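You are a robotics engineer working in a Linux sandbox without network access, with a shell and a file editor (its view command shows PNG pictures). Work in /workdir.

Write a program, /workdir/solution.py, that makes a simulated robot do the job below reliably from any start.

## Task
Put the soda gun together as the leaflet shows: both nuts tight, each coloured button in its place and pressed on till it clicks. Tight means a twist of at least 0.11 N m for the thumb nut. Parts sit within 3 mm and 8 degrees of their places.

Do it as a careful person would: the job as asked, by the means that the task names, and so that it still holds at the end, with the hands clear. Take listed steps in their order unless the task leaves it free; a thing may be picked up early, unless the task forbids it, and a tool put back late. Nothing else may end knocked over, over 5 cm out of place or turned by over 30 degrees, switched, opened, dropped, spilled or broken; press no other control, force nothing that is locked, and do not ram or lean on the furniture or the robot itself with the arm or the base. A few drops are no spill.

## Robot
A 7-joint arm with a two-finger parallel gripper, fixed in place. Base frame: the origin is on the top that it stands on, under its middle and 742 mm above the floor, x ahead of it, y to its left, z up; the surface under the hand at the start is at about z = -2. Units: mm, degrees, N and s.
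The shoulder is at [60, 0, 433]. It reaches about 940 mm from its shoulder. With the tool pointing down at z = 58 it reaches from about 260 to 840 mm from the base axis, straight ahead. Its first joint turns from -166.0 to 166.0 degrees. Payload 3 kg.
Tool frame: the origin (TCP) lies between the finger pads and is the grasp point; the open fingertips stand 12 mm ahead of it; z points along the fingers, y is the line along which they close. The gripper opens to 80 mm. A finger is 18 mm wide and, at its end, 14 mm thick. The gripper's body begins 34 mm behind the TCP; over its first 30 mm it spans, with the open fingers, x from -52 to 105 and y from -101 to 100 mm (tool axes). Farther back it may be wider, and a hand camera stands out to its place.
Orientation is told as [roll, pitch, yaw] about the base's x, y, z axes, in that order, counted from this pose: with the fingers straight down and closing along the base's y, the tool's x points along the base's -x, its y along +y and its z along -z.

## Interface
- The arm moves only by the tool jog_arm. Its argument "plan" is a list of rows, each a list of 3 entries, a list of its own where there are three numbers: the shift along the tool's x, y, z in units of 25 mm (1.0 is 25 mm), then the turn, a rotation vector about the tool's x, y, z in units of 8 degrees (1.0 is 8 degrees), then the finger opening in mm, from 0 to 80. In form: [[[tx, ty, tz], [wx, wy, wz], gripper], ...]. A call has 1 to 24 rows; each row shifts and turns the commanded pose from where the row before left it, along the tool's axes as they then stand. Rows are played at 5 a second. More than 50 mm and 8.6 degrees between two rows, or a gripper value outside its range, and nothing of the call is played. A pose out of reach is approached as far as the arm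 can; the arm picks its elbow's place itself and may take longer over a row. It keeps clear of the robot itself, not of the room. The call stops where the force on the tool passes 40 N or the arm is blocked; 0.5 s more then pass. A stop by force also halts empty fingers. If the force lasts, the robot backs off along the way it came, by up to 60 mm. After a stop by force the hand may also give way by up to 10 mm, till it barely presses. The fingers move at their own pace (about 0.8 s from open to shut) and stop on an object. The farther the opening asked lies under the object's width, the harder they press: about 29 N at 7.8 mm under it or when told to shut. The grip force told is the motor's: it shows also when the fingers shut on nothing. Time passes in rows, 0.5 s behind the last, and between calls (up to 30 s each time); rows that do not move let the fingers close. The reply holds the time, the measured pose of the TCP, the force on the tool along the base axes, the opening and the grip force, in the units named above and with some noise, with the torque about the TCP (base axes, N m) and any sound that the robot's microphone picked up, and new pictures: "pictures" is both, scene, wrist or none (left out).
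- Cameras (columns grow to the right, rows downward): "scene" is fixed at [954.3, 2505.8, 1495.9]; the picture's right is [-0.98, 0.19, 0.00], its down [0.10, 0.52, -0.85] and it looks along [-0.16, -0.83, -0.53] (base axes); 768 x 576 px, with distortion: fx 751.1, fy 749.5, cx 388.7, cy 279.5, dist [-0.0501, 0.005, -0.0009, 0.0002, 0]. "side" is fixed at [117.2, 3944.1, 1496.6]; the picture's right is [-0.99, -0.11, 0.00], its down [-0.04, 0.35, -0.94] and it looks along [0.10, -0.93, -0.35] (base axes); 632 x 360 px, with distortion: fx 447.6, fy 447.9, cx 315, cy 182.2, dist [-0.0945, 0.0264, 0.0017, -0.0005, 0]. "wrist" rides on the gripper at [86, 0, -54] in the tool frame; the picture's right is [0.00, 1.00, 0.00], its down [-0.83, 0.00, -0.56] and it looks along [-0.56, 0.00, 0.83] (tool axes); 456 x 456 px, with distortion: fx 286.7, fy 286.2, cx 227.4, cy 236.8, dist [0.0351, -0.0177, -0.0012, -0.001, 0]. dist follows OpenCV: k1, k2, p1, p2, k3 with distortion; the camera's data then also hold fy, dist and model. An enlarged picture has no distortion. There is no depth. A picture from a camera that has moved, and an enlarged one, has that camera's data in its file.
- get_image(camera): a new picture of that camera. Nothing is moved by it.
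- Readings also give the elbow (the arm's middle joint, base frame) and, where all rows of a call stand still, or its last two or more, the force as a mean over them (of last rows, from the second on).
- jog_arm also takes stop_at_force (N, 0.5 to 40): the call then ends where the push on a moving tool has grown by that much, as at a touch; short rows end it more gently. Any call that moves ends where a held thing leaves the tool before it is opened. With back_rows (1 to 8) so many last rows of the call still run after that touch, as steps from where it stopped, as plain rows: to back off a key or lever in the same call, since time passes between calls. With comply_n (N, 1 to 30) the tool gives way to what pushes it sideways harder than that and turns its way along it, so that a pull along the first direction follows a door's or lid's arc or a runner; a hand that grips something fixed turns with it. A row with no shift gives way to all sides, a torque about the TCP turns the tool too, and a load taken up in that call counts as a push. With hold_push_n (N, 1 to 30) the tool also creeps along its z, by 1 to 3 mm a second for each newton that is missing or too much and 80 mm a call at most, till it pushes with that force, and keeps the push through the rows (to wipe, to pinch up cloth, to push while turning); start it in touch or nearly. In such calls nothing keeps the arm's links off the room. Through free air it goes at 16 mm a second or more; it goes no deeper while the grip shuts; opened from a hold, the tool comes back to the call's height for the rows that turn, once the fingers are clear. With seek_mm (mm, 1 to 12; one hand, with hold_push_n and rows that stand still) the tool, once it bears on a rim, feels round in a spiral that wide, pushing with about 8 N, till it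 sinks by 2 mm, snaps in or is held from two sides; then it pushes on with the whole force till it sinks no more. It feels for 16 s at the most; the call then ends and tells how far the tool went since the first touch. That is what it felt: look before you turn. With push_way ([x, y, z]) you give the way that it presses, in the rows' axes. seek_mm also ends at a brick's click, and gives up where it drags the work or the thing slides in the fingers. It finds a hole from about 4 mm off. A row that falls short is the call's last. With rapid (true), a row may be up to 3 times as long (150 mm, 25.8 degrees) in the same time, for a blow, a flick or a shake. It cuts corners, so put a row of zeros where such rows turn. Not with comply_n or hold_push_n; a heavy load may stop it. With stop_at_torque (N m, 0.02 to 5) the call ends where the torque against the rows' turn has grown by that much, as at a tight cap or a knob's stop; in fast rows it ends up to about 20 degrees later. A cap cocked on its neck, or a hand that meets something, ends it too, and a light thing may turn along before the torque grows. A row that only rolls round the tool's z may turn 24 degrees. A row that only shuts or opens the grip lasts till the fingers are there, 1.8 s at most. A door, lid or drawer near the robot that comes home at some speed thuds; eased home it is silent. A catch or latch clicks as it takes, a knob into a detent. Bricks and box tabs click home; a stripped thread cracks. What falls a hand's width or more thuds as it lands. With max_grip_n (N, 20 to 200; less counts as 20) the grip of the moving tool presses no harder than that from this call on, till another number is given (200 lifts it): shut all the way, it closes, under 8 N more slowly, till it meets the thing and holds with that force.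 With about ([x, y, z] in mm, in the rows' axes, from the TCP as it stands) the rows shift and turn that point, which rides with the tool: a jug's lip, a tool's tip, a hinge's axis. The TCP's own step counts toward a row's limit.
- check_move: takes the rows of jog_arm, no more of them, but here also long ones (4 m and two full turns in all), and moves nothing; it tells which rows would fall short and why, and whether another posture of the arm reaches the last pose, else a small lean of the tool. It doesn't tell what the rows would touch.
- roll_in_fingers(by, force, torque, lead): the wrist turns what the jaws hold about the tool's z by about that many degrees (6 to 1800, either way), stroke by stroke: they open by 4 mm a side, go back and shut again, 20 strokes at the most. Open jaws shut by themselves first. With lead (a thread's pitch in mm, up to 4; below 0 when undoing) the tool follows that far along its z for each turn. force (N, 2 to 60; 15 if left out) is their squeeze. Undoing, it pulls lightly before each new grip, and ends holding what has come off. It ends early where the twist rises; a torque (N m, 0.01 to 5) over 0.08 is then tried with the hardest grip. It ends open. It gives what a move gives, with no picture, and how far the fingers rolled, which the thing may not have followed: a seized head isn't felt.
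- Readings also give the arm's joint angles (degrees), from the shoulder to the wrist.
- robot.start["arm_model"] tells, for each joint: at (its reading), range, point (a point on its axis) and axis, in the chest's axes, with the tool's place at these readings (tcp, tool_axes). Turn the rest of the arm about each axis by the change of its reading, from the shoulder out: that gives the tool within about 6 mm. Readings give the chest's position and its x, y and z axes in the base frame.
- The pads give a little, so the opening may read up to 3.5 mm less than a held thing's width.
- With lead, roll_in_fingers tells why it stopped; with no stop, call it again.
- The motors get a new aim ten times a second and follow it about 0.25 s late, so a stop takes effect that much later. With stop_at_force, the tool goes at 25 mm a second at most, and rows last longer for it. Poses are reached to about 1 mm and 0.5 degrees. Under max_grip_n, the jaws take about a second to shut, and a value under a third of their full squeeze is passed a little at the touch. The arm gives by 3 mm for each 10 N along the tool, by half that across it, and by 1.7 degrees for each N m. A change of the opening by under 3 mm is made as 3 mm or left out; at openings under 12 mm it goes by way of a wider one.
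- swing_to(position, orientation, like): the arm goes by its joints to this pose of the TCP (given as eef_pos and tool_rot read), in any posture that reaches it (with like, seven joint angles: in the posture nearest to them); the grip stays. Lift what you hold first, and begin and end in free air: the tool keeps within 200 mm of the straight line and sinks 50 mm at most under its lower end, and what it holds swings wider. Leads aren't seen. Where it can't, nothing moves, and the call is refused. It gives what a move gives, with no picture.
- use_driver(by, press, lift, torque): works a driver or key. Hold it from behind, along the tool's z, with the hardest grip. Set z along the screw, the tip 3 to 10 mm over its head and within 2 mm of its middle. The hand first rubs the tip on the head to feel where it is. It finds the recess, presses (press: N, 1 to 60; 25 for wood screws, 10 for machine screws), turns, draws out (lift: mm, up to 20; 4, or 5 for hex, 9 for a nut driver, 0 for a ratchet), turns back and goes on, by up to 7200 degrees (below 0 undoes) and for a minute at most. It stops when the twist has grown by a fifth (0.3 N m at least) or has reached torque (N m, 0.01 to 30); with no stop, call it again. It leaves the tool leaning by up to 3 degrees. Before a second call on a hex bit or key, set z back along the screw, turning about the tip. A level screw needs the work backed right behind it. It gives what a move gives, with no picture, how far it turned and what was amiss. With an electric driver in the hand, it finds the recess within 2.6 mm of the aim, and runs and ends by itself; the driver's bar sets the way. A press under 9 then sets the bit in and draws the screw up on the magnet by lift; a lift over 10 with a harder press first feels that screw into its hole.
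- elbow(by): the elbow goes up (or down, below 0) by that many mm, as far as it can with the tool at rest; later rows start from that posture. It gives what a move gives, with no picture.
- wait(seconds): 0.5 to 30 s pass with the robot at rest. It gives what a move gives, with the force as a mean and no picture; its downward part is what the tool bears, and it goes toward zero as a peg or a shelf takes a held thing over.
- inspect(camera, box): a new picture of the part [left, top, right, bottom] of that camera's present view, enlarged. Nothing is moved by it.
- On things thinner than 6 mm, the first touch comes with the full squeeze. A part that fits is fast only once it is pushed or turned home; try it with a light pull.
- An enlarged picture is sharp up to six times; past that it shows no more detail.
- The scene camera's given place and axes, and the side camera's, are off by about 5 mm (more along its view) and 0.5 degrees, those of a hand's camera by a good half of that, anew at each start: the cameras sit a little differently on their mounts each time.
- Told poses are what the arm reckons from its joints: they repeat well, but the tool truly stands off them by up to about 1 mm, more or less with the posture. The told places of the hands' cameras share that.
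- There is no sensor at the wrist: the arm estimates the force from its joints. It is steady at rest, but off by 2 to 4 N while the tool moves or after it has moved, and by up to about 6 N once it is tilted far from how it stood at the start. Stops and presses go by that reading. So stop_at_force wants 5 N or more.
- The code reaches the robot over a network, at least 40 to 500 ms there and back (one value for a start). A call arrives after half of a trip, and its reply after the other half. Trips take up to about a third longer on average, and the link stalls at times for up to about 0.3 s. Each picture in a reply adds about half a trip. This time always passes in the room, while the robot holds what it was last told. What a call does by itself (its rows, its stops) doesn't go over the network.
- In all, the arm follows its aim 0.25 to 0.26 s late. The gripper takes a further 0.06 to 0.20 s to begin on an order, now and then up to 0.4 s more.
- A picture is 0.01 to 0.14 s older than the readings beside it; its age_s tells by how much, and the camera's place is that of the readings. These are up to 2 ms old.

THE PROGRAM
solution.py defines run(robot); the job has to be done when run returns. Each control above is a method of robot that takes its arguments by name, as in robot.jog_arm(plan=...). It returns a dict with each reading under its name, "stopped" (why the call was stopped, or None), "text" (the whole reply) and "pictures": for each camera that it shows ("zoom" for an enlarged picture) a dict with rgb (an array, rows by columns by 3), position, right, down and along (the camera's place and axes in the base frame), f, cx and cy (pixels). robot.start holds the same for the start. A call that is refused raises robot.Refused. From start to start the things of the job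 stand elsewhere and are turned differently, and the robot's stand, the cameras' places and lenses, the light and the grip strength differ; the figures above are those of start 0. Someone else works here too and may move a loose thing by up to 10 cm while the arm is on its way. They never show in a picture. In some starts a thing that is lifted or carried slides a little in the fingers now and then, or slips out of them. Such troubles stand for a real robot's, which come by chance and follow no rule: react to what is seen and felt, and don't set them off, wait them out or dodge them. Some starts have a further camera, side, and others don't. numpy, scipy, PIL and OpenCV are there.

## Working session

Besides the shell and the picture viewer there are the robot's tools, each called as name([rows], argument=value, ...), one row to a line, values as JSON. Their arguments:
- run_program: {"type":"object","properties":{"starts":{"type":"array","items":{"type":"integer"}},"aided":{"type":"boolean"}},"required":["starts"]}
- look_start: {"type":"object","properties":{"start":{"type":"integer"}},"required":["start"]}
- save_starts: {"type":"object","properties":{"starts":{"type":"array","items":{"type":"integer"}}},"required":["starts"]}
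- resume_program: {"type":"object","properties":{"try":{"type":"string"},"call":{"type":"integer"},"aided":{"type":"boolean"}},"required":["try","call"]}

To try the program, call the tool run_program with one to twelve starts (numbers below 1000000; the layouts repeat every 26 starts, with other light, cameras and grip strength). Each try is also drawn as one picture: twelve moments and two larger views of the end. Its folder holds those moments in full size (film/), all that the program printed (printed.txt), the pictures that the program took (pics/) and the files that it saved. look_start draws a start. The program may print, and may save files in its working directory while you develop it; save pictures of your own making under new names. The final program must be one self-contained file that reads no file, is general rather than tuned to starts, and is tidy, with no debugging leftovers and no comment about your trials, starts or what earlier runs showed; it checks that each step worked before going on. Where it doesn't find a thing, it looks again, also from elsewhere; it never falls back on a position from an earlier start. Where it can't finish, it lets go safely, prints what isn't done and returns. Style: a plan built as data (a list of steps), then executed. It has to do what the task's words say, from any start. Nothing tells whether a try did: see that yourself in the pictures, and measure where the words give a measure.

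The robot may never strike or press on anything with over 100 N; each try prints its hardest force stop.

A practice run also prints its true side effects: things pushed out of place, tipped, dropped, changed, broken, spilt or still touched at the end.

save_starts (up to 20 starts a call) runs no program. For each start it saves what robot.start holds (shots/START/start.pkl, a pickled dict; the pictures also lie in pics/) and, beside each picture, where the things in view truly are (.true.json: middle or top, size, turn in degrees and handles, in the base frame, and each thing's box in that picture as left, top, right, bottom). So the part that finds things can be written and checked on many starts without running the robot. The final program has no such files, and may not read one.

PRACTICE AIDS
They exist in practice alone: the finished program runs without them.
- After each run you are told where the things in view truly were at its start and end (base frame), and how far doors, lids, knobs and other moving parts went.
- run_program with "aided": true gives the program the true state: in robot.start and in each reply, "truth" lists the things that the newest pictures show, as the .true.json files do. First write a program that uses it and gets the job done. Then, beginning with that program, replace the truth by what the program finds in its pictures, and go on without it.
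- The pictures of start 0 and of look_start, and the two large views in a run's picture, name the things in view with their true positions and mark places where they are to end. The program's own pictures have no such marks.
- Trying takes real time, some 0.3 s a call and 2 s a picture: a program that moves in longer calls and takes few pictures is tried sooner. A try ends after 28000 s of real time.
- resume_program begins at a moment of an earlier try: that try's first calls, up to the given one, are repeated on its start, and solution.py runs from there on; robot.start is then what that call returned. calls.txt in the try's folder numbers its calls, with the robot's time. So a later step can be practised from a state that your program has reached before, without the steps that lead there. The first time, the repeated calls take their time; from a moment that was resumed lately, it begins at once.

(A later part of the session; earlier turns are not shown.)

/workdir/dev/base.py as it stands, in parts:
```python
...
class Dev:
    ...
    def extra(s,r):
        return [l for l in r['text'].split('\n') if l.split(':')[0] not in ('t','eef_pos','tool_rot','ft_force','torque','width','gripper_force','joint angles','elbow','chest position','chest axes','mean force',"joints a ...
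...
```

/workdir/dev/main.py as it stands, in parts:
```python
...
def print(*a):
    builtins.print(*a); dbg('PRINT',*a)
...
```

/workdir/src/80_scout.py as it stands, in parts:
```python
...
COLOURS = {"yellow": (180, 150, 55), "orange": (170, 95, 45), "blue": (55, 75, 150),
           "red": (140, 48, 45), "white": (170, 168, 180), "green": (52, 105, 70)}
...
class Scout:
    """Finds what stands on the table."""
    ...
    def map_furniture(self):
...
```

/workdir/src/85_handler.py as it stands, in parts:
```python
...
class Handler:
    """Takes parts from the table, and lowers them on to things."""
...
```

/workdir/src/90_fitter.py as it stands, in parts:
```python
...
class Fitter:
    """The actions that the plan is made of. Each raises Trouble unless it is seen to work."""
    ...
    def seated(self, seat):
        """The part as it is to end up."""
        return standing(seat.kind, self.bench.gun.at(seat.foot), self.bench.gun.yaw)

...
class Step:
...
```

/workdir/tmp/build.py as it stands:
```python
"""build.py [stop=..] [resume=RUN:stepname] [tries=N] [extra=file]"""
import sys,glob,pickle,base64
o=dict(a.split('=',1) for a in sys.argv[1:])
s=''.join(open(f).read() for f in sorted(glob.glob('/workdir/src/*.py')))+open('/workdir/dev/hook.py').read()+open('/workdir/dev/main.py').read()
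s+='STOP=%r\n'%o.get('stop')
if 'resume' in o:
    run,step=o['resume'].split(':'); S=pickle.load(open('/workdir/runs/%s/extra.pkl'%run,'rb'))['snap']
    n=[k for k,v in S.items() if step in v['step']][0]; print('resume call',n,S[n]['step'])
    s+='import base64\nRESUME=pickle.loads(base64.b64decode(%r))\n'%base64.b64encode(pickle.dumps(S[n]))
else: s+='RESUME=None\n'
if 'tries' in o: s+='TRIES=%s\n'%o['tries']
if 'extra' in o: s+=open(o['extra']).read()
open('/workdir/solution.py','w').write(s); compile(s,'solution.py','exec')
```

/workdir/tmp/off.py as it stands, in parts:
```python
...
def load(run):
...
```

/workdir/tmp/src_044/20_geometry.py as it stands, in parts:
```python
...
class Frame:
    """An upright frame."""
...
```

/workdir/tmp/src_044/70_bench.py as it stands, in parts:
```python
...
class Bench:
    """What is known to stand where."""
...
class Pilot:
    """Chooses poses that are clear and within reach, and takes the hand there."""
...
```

```bash
cd /workdir && ls runs/044_start525 runs/046_start525; python3 - <<'E'
import pickle
ex=pickle.load(open('/workdir/runs/046_start525/extra.pkl','rb'))
print(ex['mount'],ex['gun'])
for k,v in ex['snap'].items(): print(k,v['step'],len(v['fur']),len(v['low']))
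E
cat runs/044_start525/*.txt | grep -i -m5 "plate"; cat tmp/p1.py | head -40
```

```text
runs/044_start525:
calls.txt
film
film.png
pics
printed.txt
solution.py

runs/046_start525:
calls.txt
dbg.txt
extra.pkl
film
film.png
log.pkl
pics
printed.txt
solution.py
[ 0.50844172 -2.79116191 -4.62890106 -0.38310753  0.06597869  0.12217705] (array([460.43844846, 213.26913975,  69.84266041]), np.float64(46.38945337095266))
42 low 3 5
exec(open('/workdir/tmp/off.py').read())
def unpack(d): return Part(**dict(d,kind={k.name:k for k in KINDS}[d['kind']]))
def bench_of(ex,step):
    R=[v for v in ex['snap'].values() if step in v['step']][0]
    b=Bench(Frame(*R['gun'])); b.furniture=[Solid(**s) for s in R['fur']]; b.low_things=[Solid(**s) for s in R['low']]
    b.plate_rest=[Solid(**s) for s in R['rest']]; b.loose=[unpack(p) for p in R['loose']]; b.fitted=[unpack(p) for p in R['fitted']]
    return b
if __name__=='__main__':
  for n in sys.argv[1:]:
    S,ex,gun=load('040_start'+n); b=bench_of(ex,'button plate'); b.loose=[p for p in b.loose if p.kind is not PLATE]
    txt=open('runs/040_start%s/dbg.txt'%n).read(); txt=txt[txt.index('STEP put on the button plate'):]; txt=txt[:txt.index('NOTHING')]
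    import re
    ids=[int(x) for x in re.findall(r'pic (\d+) examine',txt)][-2:]
    shots=[S[i] for i in ids]
    for s in shots: s.hide([f.moved(*tool(s)) for f in fingers(82)])
    t=time.time(); r=recognise(shots,Frame(gun.origin,0),(45,45),[PLATE],b)
    print(n,ids,'%.1fs'%(time.time()-t),[(gun.local(p.middle).round(1),round(float(p.score),2),p.axis.round(2)) for p in r[:2]])
```

```bash
cd /workdir && cat > tmp/r525.py <<'E'

_make_plan=make_plan
def setup(f):
    f.arm.mount=np.array([0.50844172,-2.79116191,-4.62890106,-0.38310753,0.06597869,0.12217705])
    b=f.bench=Bench(Frame(np.array([460.43844846,213.26913975,69.84266041]),46.38945337))
    f.pilot=Pilot(f.arm,b); f.scout=Scout(f.pilot); f.handler=Handler(f.pilot,f.scout); f.scout.map_furniture()
    for s in _make_plan():
        if 'red' in s.name: break
        if s.action is Fitter.put_on:
            seat=s.arguments[0]; b.fitted.append(replace(f.seated(seat),colour=np.array(COLOURS.get(seat.colour,(1,1,1)),float)))
def make_plan():
    p=_make_plan(); i=[s.name for s in p].index('put on the red button')
    return [Step('setup',setup)]+p[i:i+2]
E
python3 tmp/build.py tries=6 extra=tmp/r525.py
```

```text
(no output)
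```

resume_program(try="044_start525", call=662, aided=true)

```text
start 525: the program ran to its end; ended at 1596 s after 199 calls; force stops 0; side effects: none; picture: runs/047_start525/film.png
truly, at the start (base frame, mm): valve middle [646.0, 321.0, 18.0], turned -63.0 degrees; valve middle [494.0, 375.0, 18.0], turned -112.0 degrees; valve middle [721.0, 477.0, 18.0], turned -20.0 degrees; valve middle [372.0, 515.0, 18.0], turned -166.0 degrees; valve middle [649.0, 138.0, 18.0], turned -30.0 degrees; valve middle [401.0, 412.0, 18.0], turned 89.0 degrees; button plate middle [687.0, 244.0, 18.0], turned -112.0 degrees; thumb nut middle [565.0, 182.0, 9.0], turned -149.0 degrees; thumb nut middle [240.0, 62.0, 9.0], turned -132.0 degrees; red button middle [336.0, -125.0, 6.0], turned -29.0 degrees; yellow button middle [498.0, -13.0, 6.0], turned -37.0 degrees; white button middle [340.0, -13.0, 6.0], turned 52.0 degrees; orange button middle [423.0, 56.0, 6.0], turned 176.0 degrees; green button middle [282.0, -18.0, 6.0], turned 16.0 degrees; blue button middle [351.0, 296.0, 6.0], turned 25.0 degrees; plate rest middle [687.0, 244.0, 7.0], turned -112.0 degrees
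truly, at the end (base frame, mm): 
put on the red button: the button needs a better grip
put on the red button: the held thing left the tool; the commanded pose is now the measured one
The soda gun is put together.
```

```bash
cd /workdir; grep -v "^   #\|refine" runs/047_start525/dbg.txt | cut -c1-260
```

```text
STEP setup call 0 real 1
> map_furniture
STEP put on the red button call 9 real 8
> sweep 
< sweep button+1 [-247.5  -68.3  -63.7] s0.65 | button+1 [-246.5  -69.7  -63. ] s0.63 | button+1 [-289.8  -29.7  -63.4] s0.59 | button+1 [-289.9  -30.   -63.2] s0.57 | button+1 [-247.2  -69.5  -62.5] s0.55 | button+0 [-277.7  167.9  -61.7] s0.36 | button+0 [ 1
> examine button+1 [-247.5  -68.3  -63.7] s0.65
< examine button+1 [-247.2  -68.6  -63.4] s0.70 [152. 148. 155.]
> examine button+1 [-289.8  -29.7  -63.4] s0.59
< examine button+1 [-290.2  -29.3  -63.6] s0.66 [ 52. 103.  63.]
> examine button+0 [-277.7  167.9  -61.7] s0.36
< examine NOTHING
> examine button+0 [ 145.4 -150.9  -61.4] s0.33
< examine NOTHING
> examine button+0 [-18.  -49.9 -61.8] s0.33
< examine NOTHING
> examine button+0 [-34.  -10.9 -59.7] s0.32
< examine button+0 [-35.3 -11.  -59.3] s0.64 [70. 32. 40.]
> pick button+0 [-35.3 -11.  -59.3] s0.64
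< pick held [-2.2  0.  11. ] lean -38
PRINT put on the red button: the button needs a better grip
> recover
> check_grip
< check_grip held [-2.3  0.4 11. ] lean -41
> set_down 
PRINT put on the red button: the held thing left the tool; the commanded pose is now the measured one
> recover
> examine button+0 [ 25.7 111.5 -60. ] s1.00
< examine NOTHING
> sweep 
< sweep button+0 [109.8  49.7 -61.9] s0.47 | button+1 [110.6  49.  -61.6] s0.39 | button+0 [ 25.   27.  -60.5] s0.25 | button-1 [ 25.8  26.5 -60.1] s0.24 | button+0 [ 67.  -15.1 -57.9] s0.24 | button+0 [ 82.2 -11.1 -59. ] s0.22 | button+0 [ 92.6  -8.7 -58.6] s
> examine button+0 [109.8  49.7 -61.9] s0.47
< examine button+0 [111.4  49.6 -62.3] s0.50 [133.  49.  48.]
> pick button+0 [111.4  49.6 -62.3] s0.50
> look_again button+0 [111.4  49.6 -62.3] s0.50
< look_again button+0 [111.4  49.8 -62.3] s0.56
< pick held [-0.7  0.  15.4] lean 62
> check_grip
< check_grip held [-1.   0.1 15.5] lean 62
> height_above 
< height_above 0.9
> height_above 
< height_above 0.9
> height_on  
< height_on 0.9 s0.62
STEP press the red button home call 189 real 313
> height_on  
< height_on 0.0 s0.69
PRINT The soda gun is put together.
END real 323
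```

View /workdir/runs/047_start525/film.png

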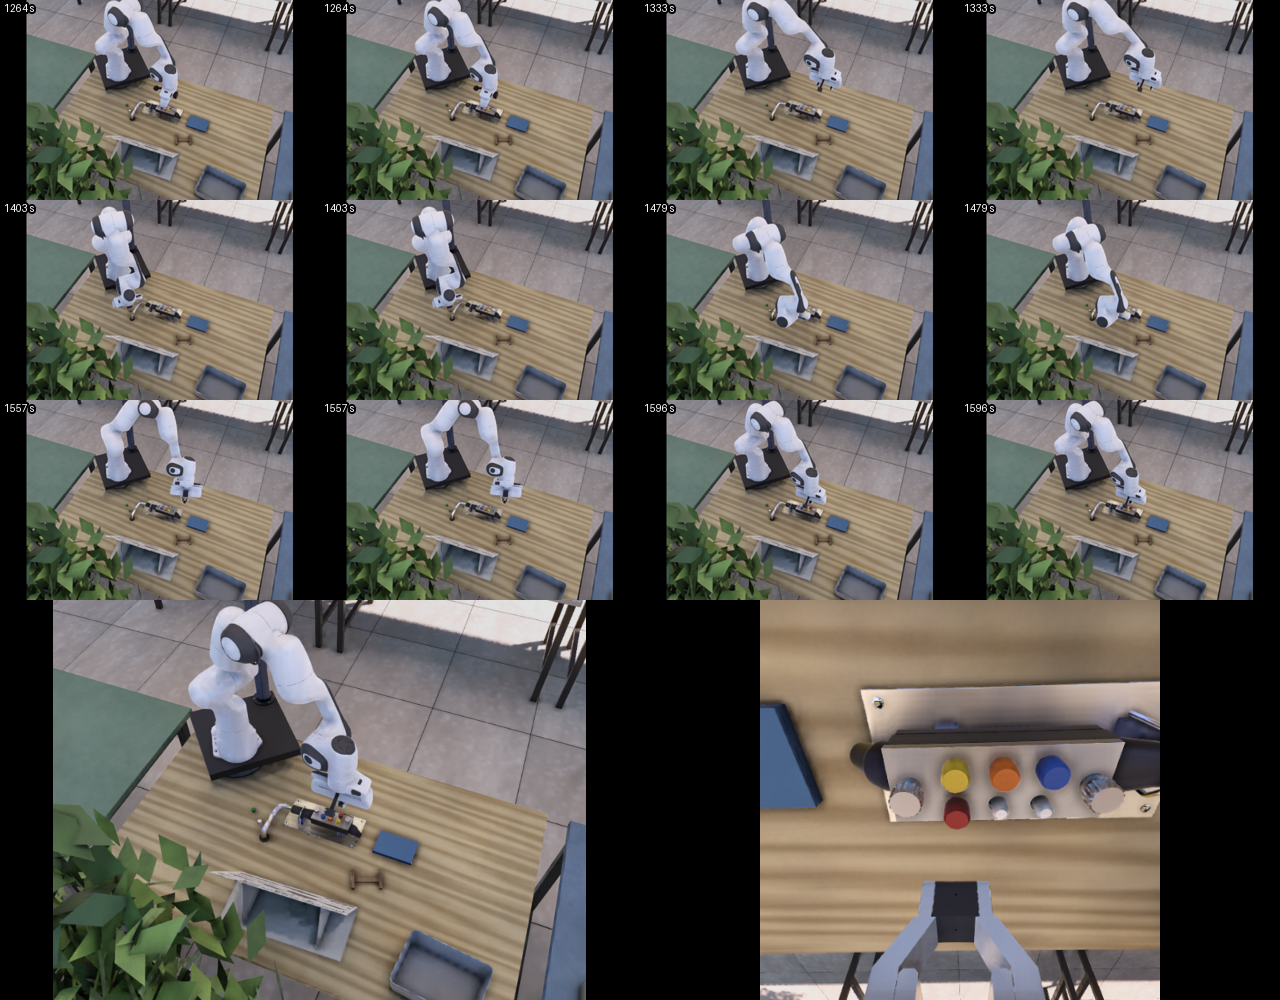

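```bash
cd /workdir && python3 tmp/build.py && awk 'length>100' src/*.py
```

```text
(no output)
```

run_program(starts=[391,393,394,395,402,404,405,406,408,409,411,413], aided=true)

```text
start 391: the program ran to its end; ended at 1441 s after 727 calls; force stops 0; side effects: none; picture: runs/048_start391/film.png
truly, at the start (base frame, mm): valve middle [438.0, 210.0, 14.0], turned -165.0 degrees; valve middle [544.0, 349.0, 11.0], turned -120.0 degrees; valve middle [433.0, 435.0, 11.0], turned 174.0 degrees; valve middle [567.0, 401.0, 11.0], turned 19.0 degrees; valve middle [318.0, 226.0, 11.0], turned -169.0 degrees; valve middle [380.0, 325.0, 11.0], turned -82.0 degrees; button plate middle [696.0, 196.0, 9.0], turned -121.0 degrees; thumb nut middle [323.0, -107.0, 2.0], turned -100.0 degrees; thumb nut middle [434.0, 310.0, 2.0], turned 169.0 degrees; red button middle [531.0, 18.0, -1.0], turned 148.0 degrees; yellow button middle [547.0, 122.0, -1.0], turned 45.0 degrees; white button middle [260.0, -139.0, -1.0], turned -19.0 degrees; orange button middle [501.0, -94.0, -1.0], turned -12.0 degrees; green button middle [456.0, -109.0, -1.0], turned 146.0 degrees; blue button middle [496.0, -17.0, -1.0], turned -123.0 degrees; valve stand middle [636.0, 344.0, 0.0], turned -132.0 degrees
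truly, at the end (base frame, mm): valve middle [481.0, 174.0, 63.0], turned -117.0 degrees; valve middle [498.0, 194.0, 63.0], turned -34.0 degrees; button plate middle [490.0, 165.0, 66.0], turned -131.0 degrees; thumb nut middle [527.0, 207.0, 78.0], turned -81.0 degrees; thumb nut middle [453.0, 123.0, 78.0], turned -150.0 degrees; red button middle [498.0, 194.0, 80.0], turned 165.0 degrees; yellow button middle [518.0, 177.0, 80.0], turned 0.0 degrees; white button middle [481.0, 174.0, 80.0], turned 35.0 degrees; orange button middle [500.0, 157.0, 80.0], turned -17.0 degrees; green button middle [462.0, 154.0, 80.0], turned 110.0 degrees; blue button middle [482.0, 136.0, 80.0], turned 52.0 degrees; leaflet middle [768.0, -37.0, 136.0], turned -125.0 degrees; plate rest middle [696.0, 196.0, 0.0], turned -121.0 degrees; valve stand middle [636.0, 344.0, 0.0], turned -132.0 degrees
The soda gun is put together.

start 393: the program ran to its end; ended at 10208 s after 6200 calls; force stops 0; side effects: none; picture: runs/048_start393/film.png
truly, at the start (base frame, mm): valve middle [399.0, 287.0, 17.0], turned 96.0 degrees; valve middle [229.0, 178.0, 17.0], turned -87.0 degrees; valve middle [413.0, 327.0, 17.0], turned -105.0 degrees; valve middle [294.0, 206.0, 20.0], turned -53.0 degrees; valve middle [82.0, 344.0, 17.0], turned 131.0 degrees; button plate middle [212.0, 304.0, 17.0], turned 5.0 degrees; thumb nut middle [560.0, 84.0, 9.0], turned -109.0 degrees; thumb nut middle [335.0, 312.0, 9.0], turned -146.0 degrees; red button middle [734.0, 188.0, 6.0], turned -148.0 degrees; yellow button middle [574.0, 342.0, 6.0], turned -79.0 degrees; white button middle [375.0, 43.0, 6.0], turned -171.0 degrees; orange button middle [729.0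, 310.0, 6.0], turned -121.0 degrees; green button middle [479.0, 310.0, 6.0], turned -85.0 degrees; blue button middle [388.0, 1.0, 6.0], turned -110.0 degrees
truly, at the end (base frame, mm): valve middle [361.0, 155.0, 69.0], turned -47.0 degrees; valve middle [389.0, 180.0, 69.0], turned 77.0 degrees; valve middle [334.0, 156.0, 69.0], turned 166.0 degrees; valve middle [362.0, 180.0, 69.0], turned -132.0 degrees; valve middle [388.0, 154.0, 69.0], turned 162.0 degrees; valve middle [335.0, 182.0, 69.0], turned 136.0 degrees; button plate middle [361.0, 168.0, 72.0], turned -1.0 degrees; thumb nut middle [417.0, 167.0, 85.0], turned -110.0 degrees; thumb nut middle [305.0, 169.0, 85.0], turned -153.0 degrees; red button middle [734.0, 188.0, 6.0], turned -148.0 degrees; yellow button middle [614.0, 426.0, 6.0], turned -81.0 degrees; white button middle [375.0, 43.0, 6.0], turned -171.0 degrees; orange button middle [729.0, 310.0, 6.0], turned -121.0 degrees; green button middle [479.0, 310.0, 6.0], turned -85.0 degrees; blue button middle [388.0, 1.0, 6.0], turned -110.0 degrees; plate rest middle [212.0, 304.0, 6.0], turned 5.0 degrees
put on the yellow button: the fingers missed the button
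put on the yellow button: the button was not found
put on the yellow button: the button was not found
put on the yellow button: the button was not found
put on the yellow button: the button was not found
put on the yellow button: the button was not found
put on the yellow button: the button was not found
put on the yellow button: the button was not found
put on the yellow button: the button was not found
put on the yellow button: the button was not found
put on the yellow button: the button was not found
put on the yellow button: the button was not found
put on the yellow button: the button was not found
put on the yellow button: the button was not found
put on the yellow button: the button was not found
put on the yellow button: the button was not found
Not done: put on the yellow button; press the yellow button home; put on the orange button; press the orange button home; put on the blue button; press the blue button home; put on the red button; press the red button home; put on the white button; press the white button home; put on the green button; press the green button home; take the hand away

start 394: the program ran to its end; ended at 1383 s after 738 calls; force stops 0; side effects: none; picture: runs/048_start394/film.png
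truly, at the start (base frame, mm): 
truly, at the end (base frame, mm): 
The soda gun is put together.

start 395: the program ran to its end; ended at 1493 s after 772 calls; force stops 0; side effects: none; picture: runs/048_start395/film.png
truly, at the start (base frame, mm): valve middle [646.0, 321.0, 18.0], turned -63.0 degrees; valve middle [494.0, 376.0, 18.0], turned -112.0 degrees; valve middle [721.0, 478.0, 18.0], turned -20.0 degrees; valve middle [372.0, 515.0, 18.0], turned -166.0 degrees; valve middle [649.0, 138.0, 18.0], turned -30.0 degrees; valve middle [401.0, 412.0, 18.0], turned 89.0 degrees; button plate middle [687.0, 244.0, 18.0], turned -112.0 degrees; thumb nut middle [565.0, 183.0, 9.0], turned -149.0 degrees; thumb nut middle [240.0, 62.0, 9.0], turned -132.0 degrees; red button middle [336.0, -124.0, 6.0], turned -29.0 degrees; yellow button middle [498.0, -13.0, 6.0], turned -37.0 degrees; white button middle [340.0, -13.0, 6.0], turned 52.0 degrees; orange button middle [423.0, 56.0, 6.0], turned 176.0 degrees; blue button middle [351.0, 296.0, 6.0], turned 25.0 degrees; leaflet middle [707.0, -33.0, 127.0], turned -130.0 degrees
truly, at the end (base frame, mm): valve middle [432.0, 202.0, 70.0], turned -37.0 degrees; valve middle [451.0, 222.0, 70.0], turned 179.0 degrees; valve middle [488.0, 224.0, 70.0], turned -167.0 degrees; valve middle [470.0, 241.0, 70.0], turned -27.0 degrees; valve middle [470.0, 204.0, 70.0], turned 83.0 degrees; button plate middle [461.0, 213.0, 73.0], turned -134.0 degrees; thumb nut middle [422.0, 172.0, 85.0], turned 86.0 degrees; thumb nut middle [499.0, 254.0, 85.0], turned -139.0 degrees; red button middle [470.0, 241.0, 87.0], turned 150.0 degrees; yellow button middle [488.0, 224.0, 87.0],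 turned 118.0 degrees; white button middle [451.0, 222.0, 87.0], turned 97.0 degrees; orange button middle [470.0, 204.0, 87.0], turned 140.0 degrees; green button middle [432.0, 202.0, 87.0], turned -61.0 degrees; blue button middle [451.0, 184.0, 87.0], turned -71.0 degrees; leaflet middle [707.0, -33.0, 127.0], turned -130.0 degrees; plate rest middle [687.0, 244.0, 7.0], turned -112.0 degrees
put on the green button: no clear way was found
The soda gun is put together.

start 402: the program ran to its end; ended at 1617 s after 767 calls; force stops 0; side effects: none; picture: runs/048_start402/film.png
truly, at the start (base frame, mm): valve middle [351.0, -421.0, 8.0], turned 20.0 degrees; valve middle [148.0, -621.0, 8.0], turned -151.0 degrees; valve middle [303.0, -411.0, 8.0], turned -153.0 degrees; valve middle [65.0, -595.0, 8.0], turned 38.0 degrees; valve middle [344.0, -526.0, 8.0], turned -126.0 degrees; valve middle [188.0, -428.0, 11.0], turned -102.0 degrees; button plate middle [195.0, -710.0, 8.0], turned 157.0 degrees; thumb nut middle [9.0, -469.0, 0.0], turned 54.0 degrees; thumb nut middle [59.0, -501.0, 0.0], turned 100.0 degrees; red button middle [3.0, -305.0, -3.0], turned -41.0 degrees; yellow button middle [252.0, -317.0, -3.0], turned 1.0 degrees; white button middle [49.0, -288.0, -3.0], turned -27.0 degrees; orange button middle [153.0, -293.0, -3.0], turned -65.0 degrees; green button middle [218.0, -373.0, -3.0], turned -153.0 degrees; blue button middle [18.0, -540.0, -3.0], turned -95.0 degrees
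truly, at the end (base frame, mm): 
put on thumb nut 2: the fingers missed the thumb nut
The soda gun is put together.

start 404: the program ran to its end; ended at 1622 s after 724 calls; force stops 0; side effects: none; picture: runs/048_start404/film.png
truly, at the start (base frame, mm): 
truly, at the end (base frame, mm): 
The soda gun is put together.

start 405: the program ran to its end; ended at 1734 s after 790 calls; force stops 0; side effects: none; picture: runs/048_start405/film.png
truly, at the start (base frame, mm): valve middle [586.0, 469.0, 8.0], turned 142.0 degrees; valve middle [766.0, 435.0, 8.0], turned 42.0 degrees; valve middle [805.0, 301.0, 8.0], turned -116.0 degrees; valve middle [527.0, 66.0, 8.0], turned -70.0 degrees; valve middle [516.0, 322.0, 11.0], turned 27.0 degrees; valve middle [615.0, 304.0, -3.0], turned -46.0 degrees; button plate middle [694.0, 239.0, 7.0], turned -130.0 degrees; thumb nut middle [501.0, 16.0, 0.0], turned 103.0 degrees; thumb nut middle [631.0, 108.0, 0.0], turned 64.0 degrees; red button middle [371.0, 262.0, -3.0], turned -176.0 degrees; yellow button middle [492.0, 95.0, -3.0], turned 113.0 degrees; white button middle [316.0, 196.0, -3.0], turned -126.0 degrees; orange button middle [541.0, 126.0, -3.0], turned 53.0 degrees; green button middle [393.0, 311.0, -3.0], turned -67.0 degrees; blue button middle [201.0, -20.0, -3.0], turned -128.0 degrees; plate rest middle [694.0, 239.0, -3.0], turned -130.0 degrees
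truly, at the end (base frame, mm): 
put on the yellow button: the button is no longer where it was
The soda gun is put together.

start 406: the program ran to its end; ended at 1854 s after 1103 calls; force stops 0; side effects: none; picture: runs/048_start406/film.png
truly, at the start (base frame, mm): valve middle [442.0, 250.0, 20.0], turned -2.0 degrees; valve middle [533.0, 330.0, 17.0], turned -42.0 degrees; valve middle [775.0, 351.0, 17.0], turned -83.0 degrees; valve middle [453.0, 366.0, 17.0], turned 139.0 degrees; valve middle [502.0, 525.0, 17.0], turned -11.0 degrees; valve middle [599.0, 135.0, 17.0], turned 37.0 degrees; button plate middle [676.0, 230.0, 15.0], turned -110.0 degrees; thumb nut middle [472.0, 67.0, 8.0], turned -132.0 degrees; thumb nut middle [522.0, 138.0, 8.0], turned 75.0 degrees; red button middle [584.0, 13.0, 5.0], turned -40.0 degrees; yellow button middle [259.0, 174.0, 5.0], turned -46.0 degrees; white button middle [382.0, -91.0, 5.0], turned -131.0 degrees; orange button middle [454.0, -2.0, 5.0], turned 144.0 degrees; green button middle [333.0, 287.0, 5.0], turned -73.0 degrees; blue button middle [560.0, 62.0, 5.0], turned 163.0 degrees; leaflet middle [748.0, -11.0, 139.0], turned -128.0 degrees
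truly, at the end (base frame, mm): valve middle [451.0, 204.0, 69.0], turned -140.0 degrees; valve middle [471.0, 187.0, 69.0], turned -47.0 degrees; valve middle [489.0, 208.0, 69.0], turned 40.0 degrees; valve middle [469.0, 225.0, 69.0], turned -21.0 degrees; button plate middle [461.0, 195.0, 72.0], turned -131.0 degrees; thumb nut middle [497.0, 238.0, 84.0], turned 173.0 degrees; thumb nut middle [424.0, 153.0, 84.0], turned -43.0 degrees; red button middle [469.0, 225.0, 86.0], turned -2.0 degrees; yellow button middle [489.0, 208.0, 86.0], turned -144.0 degrees; white button middle [451.0, 204.0, 86.0], turned -75.0 degrees; orange button middle [471.0, 187.0, 86.0], turned -30.0 degrees; green button middle [434.0, 183.0, 86.0], turned -78.0 degrees; blue button middle [454.0, 167.0, 86.0], turned -104.0 degrees; leaflet middle [748.0, -11.0, 139.0], turned -128.0 degrees; plate rest middle [676.0, 230.0, 6.0], turned -110.0 degrees; valve stand middle [615.0, 363.0, 6.0], turned -128.0 degrees
The soda gun is put together.

start 408: the program ran to its end; ended at 1545 s after 769 calls; force stops 0; side effects: none; picture: runs/048_start408/film.png
truly, at the start (base frame, mm): valve middle [757.0, 337.0, 15.0], turned 113.0 degrees; valve middle [645.0, 500.0, 15.0], turned -175.0 degrees; valve middle [486.0, 324.0, 15.0], turned -29.0 degrees; valve middle [493.0, 447.0, 15.0], turned 151.0 degrees; valve middle [554.0, 420.0, 15.0], turned -84.0 degrees; valve middle [481.0, 232.0, 18.0], turned -104.0 degrees; button plate middle [642.0, 102.0, 13.0], turned -122.0 degrees; thumb nut middle [351.0, 241.0, 6.0], turned -78.0 degrees; thumb nut middle [224.0, 42.0, 6.0], turned 155.0 degrees; red button middle [470.0, -27.0, 3.0], turned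 83.0 degrees; yellow button middle [357.0, 173.0, 3.0], turned -171.0 degrees; white button middle [324.0, -19.0, 3.0], turned -155.0 degrees; orange button middle [347.0, -242.0, 3.0], turned 31.0 degrees; green button middle [237.0, 185.0, 3.0], turned -117.0 degrees; blue button middle [504.0, -61.0, 3.0], turned 87.0 degrees; leaflet middle [760.0, -55.0, 122.0], turned -121.0 degrees
truly, at the end (base frame, mm): 
put on the green button: the button is no longer where it was
The soda gun is put together.

start 409: the program ran to its end; ended at 1489 s after 780 calls; force stops 0; side effects: none; picture: runs/048_start409/film.png
truly, at the start (base frame, mm): valve middle [191.0, 698.0, 11.0], turned -54.0 degrees; valve middle [182.0, 462.0, 14.0], turned 31.0 degrees; valve middle [405.0, 380.0, 11.0], turned 121.0 degrees; valve middle [387.0, 449.0, 11.0], turned -90.0 degrees; valve middle [296.0, 504.0, 14.0], turned -46.0 degrees; valve middle [349.0, 490.0, 11.0], turned 155.0 degrees; button plate middle [389.0, 615.0, 10.0], turned -65.0 degrees; thumb nut middle [438.0, 324.0, 2.0], turned -160.0 degrees; thumb nut middle [259.0, 235.0, 2.0], turned -88.0 degrees; red button middle [272.0, 106.0, -1.0], turned 157.0 degrees; yellow button middle [165.0, 263.0, -1.0], turned 151.0 degrees; white button middle [199.0, 154.0, -1.0], turned -170.0 degrees; orange button middle [349.0, 88.0, -1.0], turned 127.0 degrees; green button middle [433.0, 159.0, -1.0], turned 81.0 degrees; blue button middle [298.0, 162.0, -1.0], turned -92.0 degrees
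truly, at the end (base frame, mm): button plate middle [258.0, 473.0, 66.0], turned -96.0 degrees; thumb nut middle [263.0, 528.0, 78.0], turned -133.0 degrees; thumb nut middle [253.0, 417.0, 78.0], turned -106.0 degrees; red button middle [248.0, 501.0, 79.0], turned 154.0 degrees; yellow button middle [274.0, 498.0, 79.0], turned -94.0 degrees; white button middle [246.0, 474.0, 79.0], turned -165.0 degrees; orange button middle [271.0, 471.0, 79.0], turned -138.0 degrees; green button middle [243.0, 447.0, 79.0], turned 56.0 degrees; blue button middle [269.0, 444.0, 79.0], turned -176.0 degrees; plate rest middle [389.0, 615.0, 0.0], turned -65.0 degrees; leaflet middle [624.0, 515.0, 131.0], turned -96.0 degrees; valve stand middle [270.0, 702.0, 0.0], turned -96.0 degrees
The soda gun is put together.

start 411: the program ran to its end; ended at 1672 s after 874 calls; force stops 0; side effects: none; picture: runs/048_start411/film.png
truly, at the start (base frame, mm): valve middle [865.0, 77.0, 10.0], turned -86.0 degrees; valve middle [564.0, 347.0, 10.0], turned 63.0 degrees; valve middle [723.0, 166.0, 10.0], turned 168.0 degrees; valve middle [567.0, 313.0, -2.0], turned -174.0 degrees; valve middle [623.0, 43.0, 10.0], turned 144.0 degrees; valve middle [672.0, 346.0, 10.0], turned 41.0 degrees; button plate middle [727.0, 81.0, 9.0], turned 156.0 degrees; thumb nut middle [402.0, 335.0, 2.0], turned 132.0 degrees; thumb nut middle [481.0, 396.0, 2.0], turned 34.0 degrees; white button middle [568.0, 55.0, -1.0], turned 5.0 degrees; blue button middle [487.0, 45.0, -1.0], turned 159.0 degrees; leaflet middle [649.0, -146.0, 125.0], turned 175.0 degrees
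truly, at the end (base frame, mm): valve middle [589.0, 185.0, 62.0], turned -86.0 degrees; valve middle [562.0, 210.0, 62.0], turned 48.0 degrees; valve middle [616.0, 211.0, 62.0], turned -95.0 degrees; valve middle [588.0, 210.0, 62.0], turned -12.0 degrees; valve middle [616.0, 185.0, 62.0], turned 58.0 degrees; button plate middle [588.0, 198.0, 65.0], turned -179.0 degrees; thumb nut middle [645.0, 199.0, 78.0], turned 104.0 degrees; thumb nut middle [533.0, 196.0, 78.0], turned 47.0 degrees; red button middle [616.0, 211.0, 79.0], turned 153.0 degrees; yellow button middle [616.0, 185.0, 79.0], turned 42.0 degrees; white button middle [588.0, 210.0, 79.0], turned 180.0 degrees; orange button middle [589.0, 185.0, 79.0], turned -76.0 degrees; green button middle [562.0, 210.0, 79.0], turned 116.0 degrees; blue button middle [562.0, 184.0, 79.0], turned 73.0 degrees; plate rest middle [727.0, 81.0, -1.0], turned 156.0 degrees; leaflet middle [649.0, -146.0, 125.0], turned 175.0 degrees
put on thumb nut 1: the held thing left the tool; the commanded pose is now the measured one
The soda gun is put together.

start 413: the program ran to its end; ended at 1409 s after 749 calls; force stops 0; side effects: none; picture: runs/048_start413/film.png
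truly, at the start (base frame, mm): valve middle [782.0, 441.0, 10.0], turned -25.0 degrees; valve middle [528.0, 490.0, 10.0], turned 121.0 degrees; valve middle [488.0, 383.0, 13.0], turned -2.0 degrees; valve middle [506.0, 535.0, 10.0], turned -98.0 degrees; valve middle [613.0, 350.0, -2.0], turned 40.0 degrees; valve middle [433.0, 450.0, 10.0], turned -121.0 degrees; button plate middle [710.0, 368.0, 9.0], turned -103.0 degrees; thumb nut middle [509.0, 231.0, 1.0], turned -114.0 degrees; thumb nut middle [647.0, 225.0, 1.0], turned -50.0 degrees; red button middle [336.0, 202.0, -2.0], turned 47.0 degrees; yellow button middle [606.0, 267.0, -2.0], turned 102.0 degrees; white button middle [404.0, 70.0, -2.0], turned -160.0 degrees; orange button middle [643.0, 161.0, -2.0], turned -21.0 degrees; green button middle [179.0, 156.0, -2.0], turned 25.0 degrees; blue button middle [350.0, 14.0, -2.0], turned 116.0 degrees
truly, at the end (base frame, mm): valve middle [496.0, 305.0, 62.0], turned 121.0 degrees; valve middle [513.0, 326.0, 62.0], turned -145.0 degrees; valve middle [493.0, 342.0, 62.0], turned 155.0 degrees; button plate middle [503.0, 335.0, 65.0], turned -130.0 degrees; thumb nut middle [466.0, 291.0, 77.0], turned -75.0 degrees; thumb nut middle [538.0, 377.0, 77.0], turned -22.0 degrees; red button middle [510.0, 363.0, 79.0], turned 75.0 degrees; yellow button middle [530.0, 347.0, 79.0], turned 16.0 degrees; white button middle [493.0, 342.0, 79.0], turned 115.0 degrees; orange button middle [513.0, 326.0, 79.0], turned 25.0 degrees; green button middle [476.0, 322.0, 79.0], turned 100.0 degrees; blue button middle [496.0, 305.0, 79.0], turned 119.0 degrees; valve stand middle [642.0, 517.0, -1.0], turned -130.0 degrees; plate rest middle [710.0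, 368.0, -1.0], turned -103.0 degrees
The soda gun is put together.
```

```bash
cd /workdir; python3 - <<'E'
import pickle
ex=pickle.load(open('/workdir/runs/048_start393/extra.pkl','rb'))
print(ex['gun'])
v=list(ex['snap'].values())[-1]
for s in v['fur']: print(s)
for s in v['low']: print(s['middle'],s['half'])
E
grep -v "^   #\|refine" runs/048_start393/dbg.txt | cut -c1-330 | sed -n '/STEP put on the yellow/,$p' | head -70
```

```text
(array([361.47481707, 167.03334297,  69.57916408]), np.float64(178.5594540633017))
{'middle': array([373.60363673, 550.67660219, 111.33594209]), 'axes': array([[-0.99950136,  0.03003026, -0.00975742],
       [-0.03157568, -0.95058229,  0.30886291],
       [ 0.        ,  0.30901699,  0.95105652]]), 'half': array([249.40111916, 100.        , 170.        ]), 'radius': 0.0}
{'middle': array([372.86028837, 574.20666261, 152.07916408]), 'axes': array([[-0.99950136,  0.03157568,  0.        ],
       [-0.03157568, -0.99950136,  0.        ],
       [ 0.        ,  0.        ,  1.        ]]), 'half': array([249.40111916,  65.        , 152.5       ]), 'radius': 0.0}
{'middle': array([-98.38174489, 534.30697871,  59.57916408]), 'axes': array([[-0.99950136,  0.03157568,  0.        ],
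       [-0.03157568, -0.99950136,  0.        ],
       [ 0.        ,  0.        ,  1.        ]]), 'half': array([238.25,  90.  ,  60.  ]), 'radius': 0.0}
[396.01124214 148.15914515   1.07916408] [135.   63.    1.5]
[569.42678128 281.84179468   2.57916408] [18. 18.  3.]
[305.49251588 168.44116174  77.07916408] [2.5 2.5 7.5]
[417.45711826 165.62552421  77.07916408] [2.5 2.5 7.5]
[141.34323115 164.56658796   6.57916408] [46. 65.  7.]
STEP put on the yellow button call 597 real 2547
> pick button+1 [-208.8 -178.8  -63.2] s0.68
> look_again button+1 [-208.8 -178.8  -63.2] s0.68
< look_again button+1 [-208.6 -178.9  -63.2] s0.70
PRINT put on the yellow button: the fingers missed the button
> recover
> examine button+1 [-208.8 -178.8  -60. ] s1.00
< examine NOTHING
> sweep 
< sweep button+0 [-194.5 -127.6  -62.6] s0.29 | button+0 [-203.6  -91.6  -61.4] s0.24 | button+0 [-201.1 -104.8  -62.6] s0.23 | button+0 [-157.4  -41.2  -60.9] s0.23 | button+0 [-155.3  -42.2  -56.9] s0.23 | button+0 [-98.5 -42.8 -63.6] s0.21 | button+0 [-210.  -129.8  -61.7] s0.21 | button+0 [-123.5  -42.   -58.5] s0.20
> examine button+0 [-194.5 -127.6  -62.6] s0.29
< examine NOTHING
> sweep 
< sweep button+0 [-13.1 -41.2 -59. ] s0.43 | button+0 [258.9  65.9 -61.8] s0.30 | button+0 [-46.5 166.  -62.7] s0.28 | button+0 [ 45.7  69.7 -62.1] s0.27 | button+0 [285.6 262.1 -62.3] s0.27 | button+0 [251.4 213.8 -61.6] s0.26 | button+0 [-164.9  -34.1  -58.6] s0.26 | button+0 [106.6   9.5 -61.4] s0.26 | button+0 [-187.4 -118.7
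> examine button+0 [-13.1 -41.2 -59. ] s0.43
< examine NOTHING
> examine button+0 [258.9  65.9 -61.8] s0.30
< examine NOTHING
> examine button+0 [-46.5 166.  -62.7] s0.28
< examine NOTHING
> examine button+0 [ 45.7  69.7 -62.1] s0.27
< examine NOTHING
> examine button+0 [285.6 262.1 -62.3] s0.27
< examine NOTHING
> examine button+0 [251.4 213.8 -61.6] s0.26
< examine NOTHING
> sweep 
< sweep button+0 [ 22.3 -38.  -61.8] s0.56 | button+0 [ 21.5 -38.  -59.1] s0.56 | button+0 [ 62.5  -2.5 -59.3] s0.50 | button+0 [ 65.1 -38.2 -59.5] s0.44 | button+0 [ 30.1 -38.1 -61.6] s0.42 | button+0 [-93.5  12.5 -59.5] s0.42 | button+0 [ -9.4 -38.  -58.9] s0.41 | button+0 [ 36.1 -38.1 -61.5] s0.41 | button+0 [ 30.2 -38.1 -58.
> examine button+0 [ 22.3 -38.  -61.8] s0.56
< examine NOTHING
> examine button+0 [ 62.5  -2.5 -59.3] s0.50
< examine NOTHING
> examine button+0 [ 65.1 -38.2 -59.5] s0.44
< examine NOTHING
> examine button+0 [-93.5  12.5 -59.5] s0.42
< examine NOTHING
> examine button+0 [ -9.4 -38.  -58.9] s0.41
< examine NOTHING
> examine button+0 [ 45.8 -38.1 -59. ] s0.39
< examine NOTHING
> sweep 
< sweep button+0 [-116.   -30.4  -58.9] s0.30 | button+0 [ 21.5 -24.  -59. ] s0.27 | button+0 [ 10.1   7.7 -59. ] s0.26 | button+0 [ 10.    6.3 -58.7] s0.26 | button+0 [  9.7   6.8 -58.5] s0.25 | button+0 [-139.    10.2  -59.6] s0.24 | button+0 [ 15.3 -10.9 -59. ] s0.23 | button+0 [ -5.3   2.4 -58.9] s0.23
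> examine button+0 [-116.   -30.4  -58.9] s0.30
< examine NOTHING
> examine button+0 [ 21.5 -24.  -59. ] s0.27
< examine NOTHING
> examine button+0 [ 10.1   7.7 -59. ] s0.26
< examine NOTHING
> sweep 
< sweep button+0 [21.8 28.9 14.6] s0.32 | button+0 [-1.7 28.9 14.4] s0.30 | button+0 [-8.1 28.9 14.4] s0.30 | button+0 [33.4 28.9 16.2] s0.29 | button+0 [-28.8  28.6  13.6] s0.25 | button+0 [-12.5  28.9  14.2] s0.24 | button+0 [-55.3  19.4  14.1] s0.20
> examine button+0 [21.8 28.9 14.6] s0.32
< examine NOTHING
> examine button+0 [-1.7 28.9 14.4] s0.30
< examine NOTHING
> examine button+0 [-28.8  28.6  13.6] s0.25
< examine NOTHING
PRINT put on the yellow button: the button was not found
> recover
> examine button+1 [-16.4 125.  -60. ] s1.00
< examine button+1 [-16.3 124.8 -63.5] s0.69 [150. 156. 170.]
> examine button+1 [-364.3 -151.7  -60. ] s1.00
< examine button+1 [-364.1 -151.5  -62.8] s0.69 [166.  95.  53.]
> examine button+1 [-30.8 166.2 -60. ] s1.00
< examine button+1 [-31.  166.2 -63.6] s0.71 [ 51.  71. 138.]
> examine button+1 [-372.1  -28.6  -60. ] s1.00
< examine button+1 [-372.2  -28.8  -63.3] s0.71 [145.  56.  63.]
> examine button+1 [-114.9 -144.4  -60. ] s1.00
< examine button+1 [-115.1 -144.4  -63.3] s0.65 [39. 84. 63.]
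> sweep 
< sweep button+0 [ 36.4  61.2 -62.5] s0.30 | button+0 [-162.   -34.7  -63.8] s0.30 | button+0 [ 27.2 -24.1 -58.1] s0.30 | button+0 [-49.4  70.7 -59.3] s0.24 | button+0 [-166.    67.8  -62.5] s0.23 | button+0 [ 77.6  79.3 -57.7] s0.23 | button+0 [ 34.2  41.5 -59.8] s0.23 | button+0 [ 84.8  78.7 -62.2] s0.22
```

```bash
cd /workdir && grep "STEP" runs/048_start406/dbg.txt; grep -v "^   #\|refine" runs/048_start406/dbg.txt | cut -c1-200 | head -120
```

```text
STEP find the gun call 0 real 0
STEP put in valve 1 call 43 real 50
STEP put in valve 2 call 329 real 1873
STEP put in valve 3 call 554 real 2143
STEP put in valve 4 call 666 real 2290
STEP put in valve 5 call 688 real 2317
STEP put in valve 6 call 713 real 2353
STEP put on the button plate call 736 real 2380
STEP put on thumb nut 1 call 757 real 2413
STEP run down thumb nut 1 call 779 real 2444
STEP tighten thumb nut 1 call 811 real 2601
STEP put on thumb nut 2 call 834 real 2650
STEP run down thumb nut 2 call 859 real 2684
STEP tighten thumb nut 2 call 891 real 2827
STEP put on the yellow button call 914 real 2880
STEP press the yellow button home call 938 real 2913
STEP put on the orange button call 947 real 2925
STEP press the orange button home call 969 real 2956
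STEP put on the blue button call 978 real 2966
STEP press the blue button home call 999 real 2996
STEP put on the red button call 1008 real 3007
STEP press the red button home call 1029 real 3035
STEP put on the white button call 1038 real 3045
STEP press the white button home call 1060 real 3071
STEP put on the green button call 1069 real 3082
STEP press the green button home call 1090 real 3110
STEP take the hand away call 1099 real 3120
STEP find the gun call 0 real 0
> map_furniture
STEP put in valve 1 call 43 real 50
> sweep 
< sweep button+1 [-271.3 -125.3  -62.9] s0.68 | button+1 [-147.9  138.6  -62.4] s0.68 | button+1 [-156.4 -123.2  -62.9] s0.67 | button+1 [-14.1 156.8 -63.2] s0.64 | button+1 [-14.2 156.8 -63.1] s0.64 
> examine button+1 [-271.3 -125.3  -62.9] s0.68
< examine button+1 [-269.  -126.   -63.7] s0.72 [206. 184. 193.]
> examine button+1 [-147.9  138.6  -62.4] s0.68
< examine button+1 [-147.6  140.4  -63.5] s0.69 [163. 133.  48.]
> examine button+1 [-156.4 -123.2  -62.9] s0.67
< examine button+1 [-154.7 -122.9  -63.5] s0.71 [203. 108.  53.]
> examine button+1 [-14.1 156.8 -63.2] s0.64
< examine button+1 [-12.9 157.5 -63.9] s0.66 [ 79. 119.  80.]
> examine button+1 [ -40.4 -161.7  -62.5] s0.63
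< examine button+1 [ -37.8 -161.7  -63.4] s0.69 [ 82.  88. 154.]
> examine thumb nut+1 [ -5.7 -84.1 -59.6] s0.59
< examine thumb nut+1 [ -4.3 -83.8 -60.4] s0.66 [201. 169. 161.]
> examine thumb nut+1 [-91.7 -92.6 -59.5] s0.59
< examine thumb nut+1 [-90.6 -91.9 -60.8] s0.63 [199. 168. 159.]
> examine button plate+1 [ 163.2 -141.   -52. ] s0.56
< examine button plate+1 [ 165.3 -141.1  -53. ] s0.73 [179. 163. 177.]
> examine button+1 [ -61.5 -212.1  -62.2] s0.55
< examine button+1 [ -59.  -212.1  -63.1] s0.62 [167.  55.  52.]
> examine valve+1 [275.9 181.9 -51.3] s0.54
< examine valve+1 [277.3 181.9 -51.9] s0.51 [134. 117. 123.]
> examine valve+1 [ 321.8 -138.3  -52.3] s0.46
< examine valve+1 [ 322.  -139.2  -50.2] s0.61 [147. 130. 136.]
> examine valve+1 [  42.  -144.2  -50.6] s0.44
< examine valve+1 [  43.6 -144.3  -51.6] s0.54 [146. 131. 132.]
> examine valve+1 [ 30.1  47.6 -50.1] s0.40
< examine valve+1 [ 29.7  49.6 -49. ] s0.54 [135. 117. 117.]
> examine valve+1 [124.5 118.2 -53.9] s0.40
< examine valve+1 [124.7 117.1 -51.7] s0.52 [136. 122. 130.]
> examine valve+0 [-475.4  117.9  -61.4] s0.25
< examine NOTHING
> examine valve+0 [-457.3  118.   -63.4] s0.24
< examine NOTHING
> sweep 
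< sweep valve+1 [ 10.6 -11.6 -49. ] s0.22 | valve+0 [ 96.4   0.8 -61.2] s0.21 | valve-1 [ 25.7  37.9 -48.3] s0.21 | valve+1 [ 12.8 -14.  -49.1] s0.21
> sweep 
< sweep 
> sweep 
< sweep 
> pick valve+1 [277.3 181.9 -51.9] s0.51
> look_again valve+1 [277.3 181.9 -51.9] s0.51
< look_again valve+1 [277.3 181.9 -51.9] s0.52
< pick held [-0.   0.  14.1] lean 0
> check_grip
< check_grip held [ 0.3 -0.2 13.9] lean 0
> height_above 
< height_above 7.7
> height_above 
< height_above 7.7
> height_on  
< height_on 0.4 s0.64
STEP put in valve 2 call 329 real 1873
> sweep 
< sweep valve+0 [-463.   116.1  -61.7] s0.27 | valve+0 [-479.2  119.6  -62.5] s0.27 | valve+1 [ 17.6 -28.7 -49.6] s0.23 | valve+0 [ 16.  -17.3 -60.5] s0.23 | valve+0 [-31.5 -30.8 -60.4] s0.21 | valve+
> examine valve+0 [-463.   116.1  -61.7] s0.27
< examine NOTHING
> examine valve+0 [-479.2  119.6  -62.5] s0.27
< examine NOTHING
> sweep 
< sweep valve+1 [-37.2  63.6 -49.1] s0.35 | valve+0 [ 97.6   1.4 -59.4] s0.25 | valve-1 [-38.   42.7 -50.1] s0.24 | valve+0 [ 94.1   1.  -64.7] s0.23 | valve+1 [ 12.4 -13.6 -49.9] s0.22 | valve+1 [-37
> examine valve+1 [-37.2  63.6 -49.1] s0.35
< examine NOTHING
> examine valve+0 [ 97.6   1.4 -59.4] s0.25
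< examine NOTHING
> examine valve-1 [-38.   42.7 -50.1] s0.24
< examine NOTHING
> sweep 
< sweep 
> sweep 
< sweep valve+1 [-72.4 -33.9  18.6] s0.21
> pick valve+1 [ 322.  -139.2  -50.2] s0.61
> look_again valve+1 [ 322.  -139.2  -50.2] s0.61
< look_again valve+1 [ 321.  -138.9  -50.2] s0.53
< pick held [ 3.2  0.  15.1] lean -15
> check_grip
< check_grip held [ 4.2 -0.2 14.7] lean -13
> height_above 
< height_above 18.7
> feel_in
> height_above 
< height_above 1.9
> height_on  
< height_on 0.0 s0.71
STEP put in valve 3 call 554 real 2143
> sweep 
< sweep valve+1 [148.5  30.7 -50.9] s0.47 | valve+1 [ 17.3 -28.8 -49.5] s0.23 | valve+0 [-456.3  118.8  -63.7] s0.22 | valve+0 [ 15.8 -17.4 -60.4] s0.22 | valve-1 [-22.8 109.9 -51.1] s0.21 | valve+0 [
> examine valve+1 [148.5  30.7 -50.9] s0.47
< examine valve+1 [149.2  32.1 -51.6] s0.56 [129. 116. 125.]
> pick valve+1 [124.7 117.1 -51.7] s0.52
> look_again valve+1 [124.7 117.1 -51.7] s0.52
< look_again valve+1 [124.8 117.  -51.7] s0.51
< pick held [ 0.1  0.  13.8] lean -0
> check_grip
< check_grip held [ 0.7 -0.1 13.8] lean 1
> height_above 
< height_above 7.2
> height_above 
< height_above 7.2
> height_on  
< height_on 0.0 s0.72
STEP put in valve 4 call 666 real 2290
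> pick valve+1 [  43.6 -144.3  -51.6] s0.54
> look_again valve+1 [  43.6 -144.3  -51.6] s0.54
< look_again valve+1 [  43.1 -144.3  -51.6] s0.50
< pick held [-0.2  0.  13.5] lean 0
> check_grip
< check_grip held [-0.7 -0.3 13.2] lean 1
> height_above 
< height_above 7.5
> height_above 
< height_above 7.5
> height_on  
< height_on 0.4 s0.71
STEP put in valve 5 call 688 real 2317
> pick valve+1 [ 29.7  49.6 -49. ] s0.54
> look_again valve+1 [ 29.7  49.6 -49. ] s0.54
```

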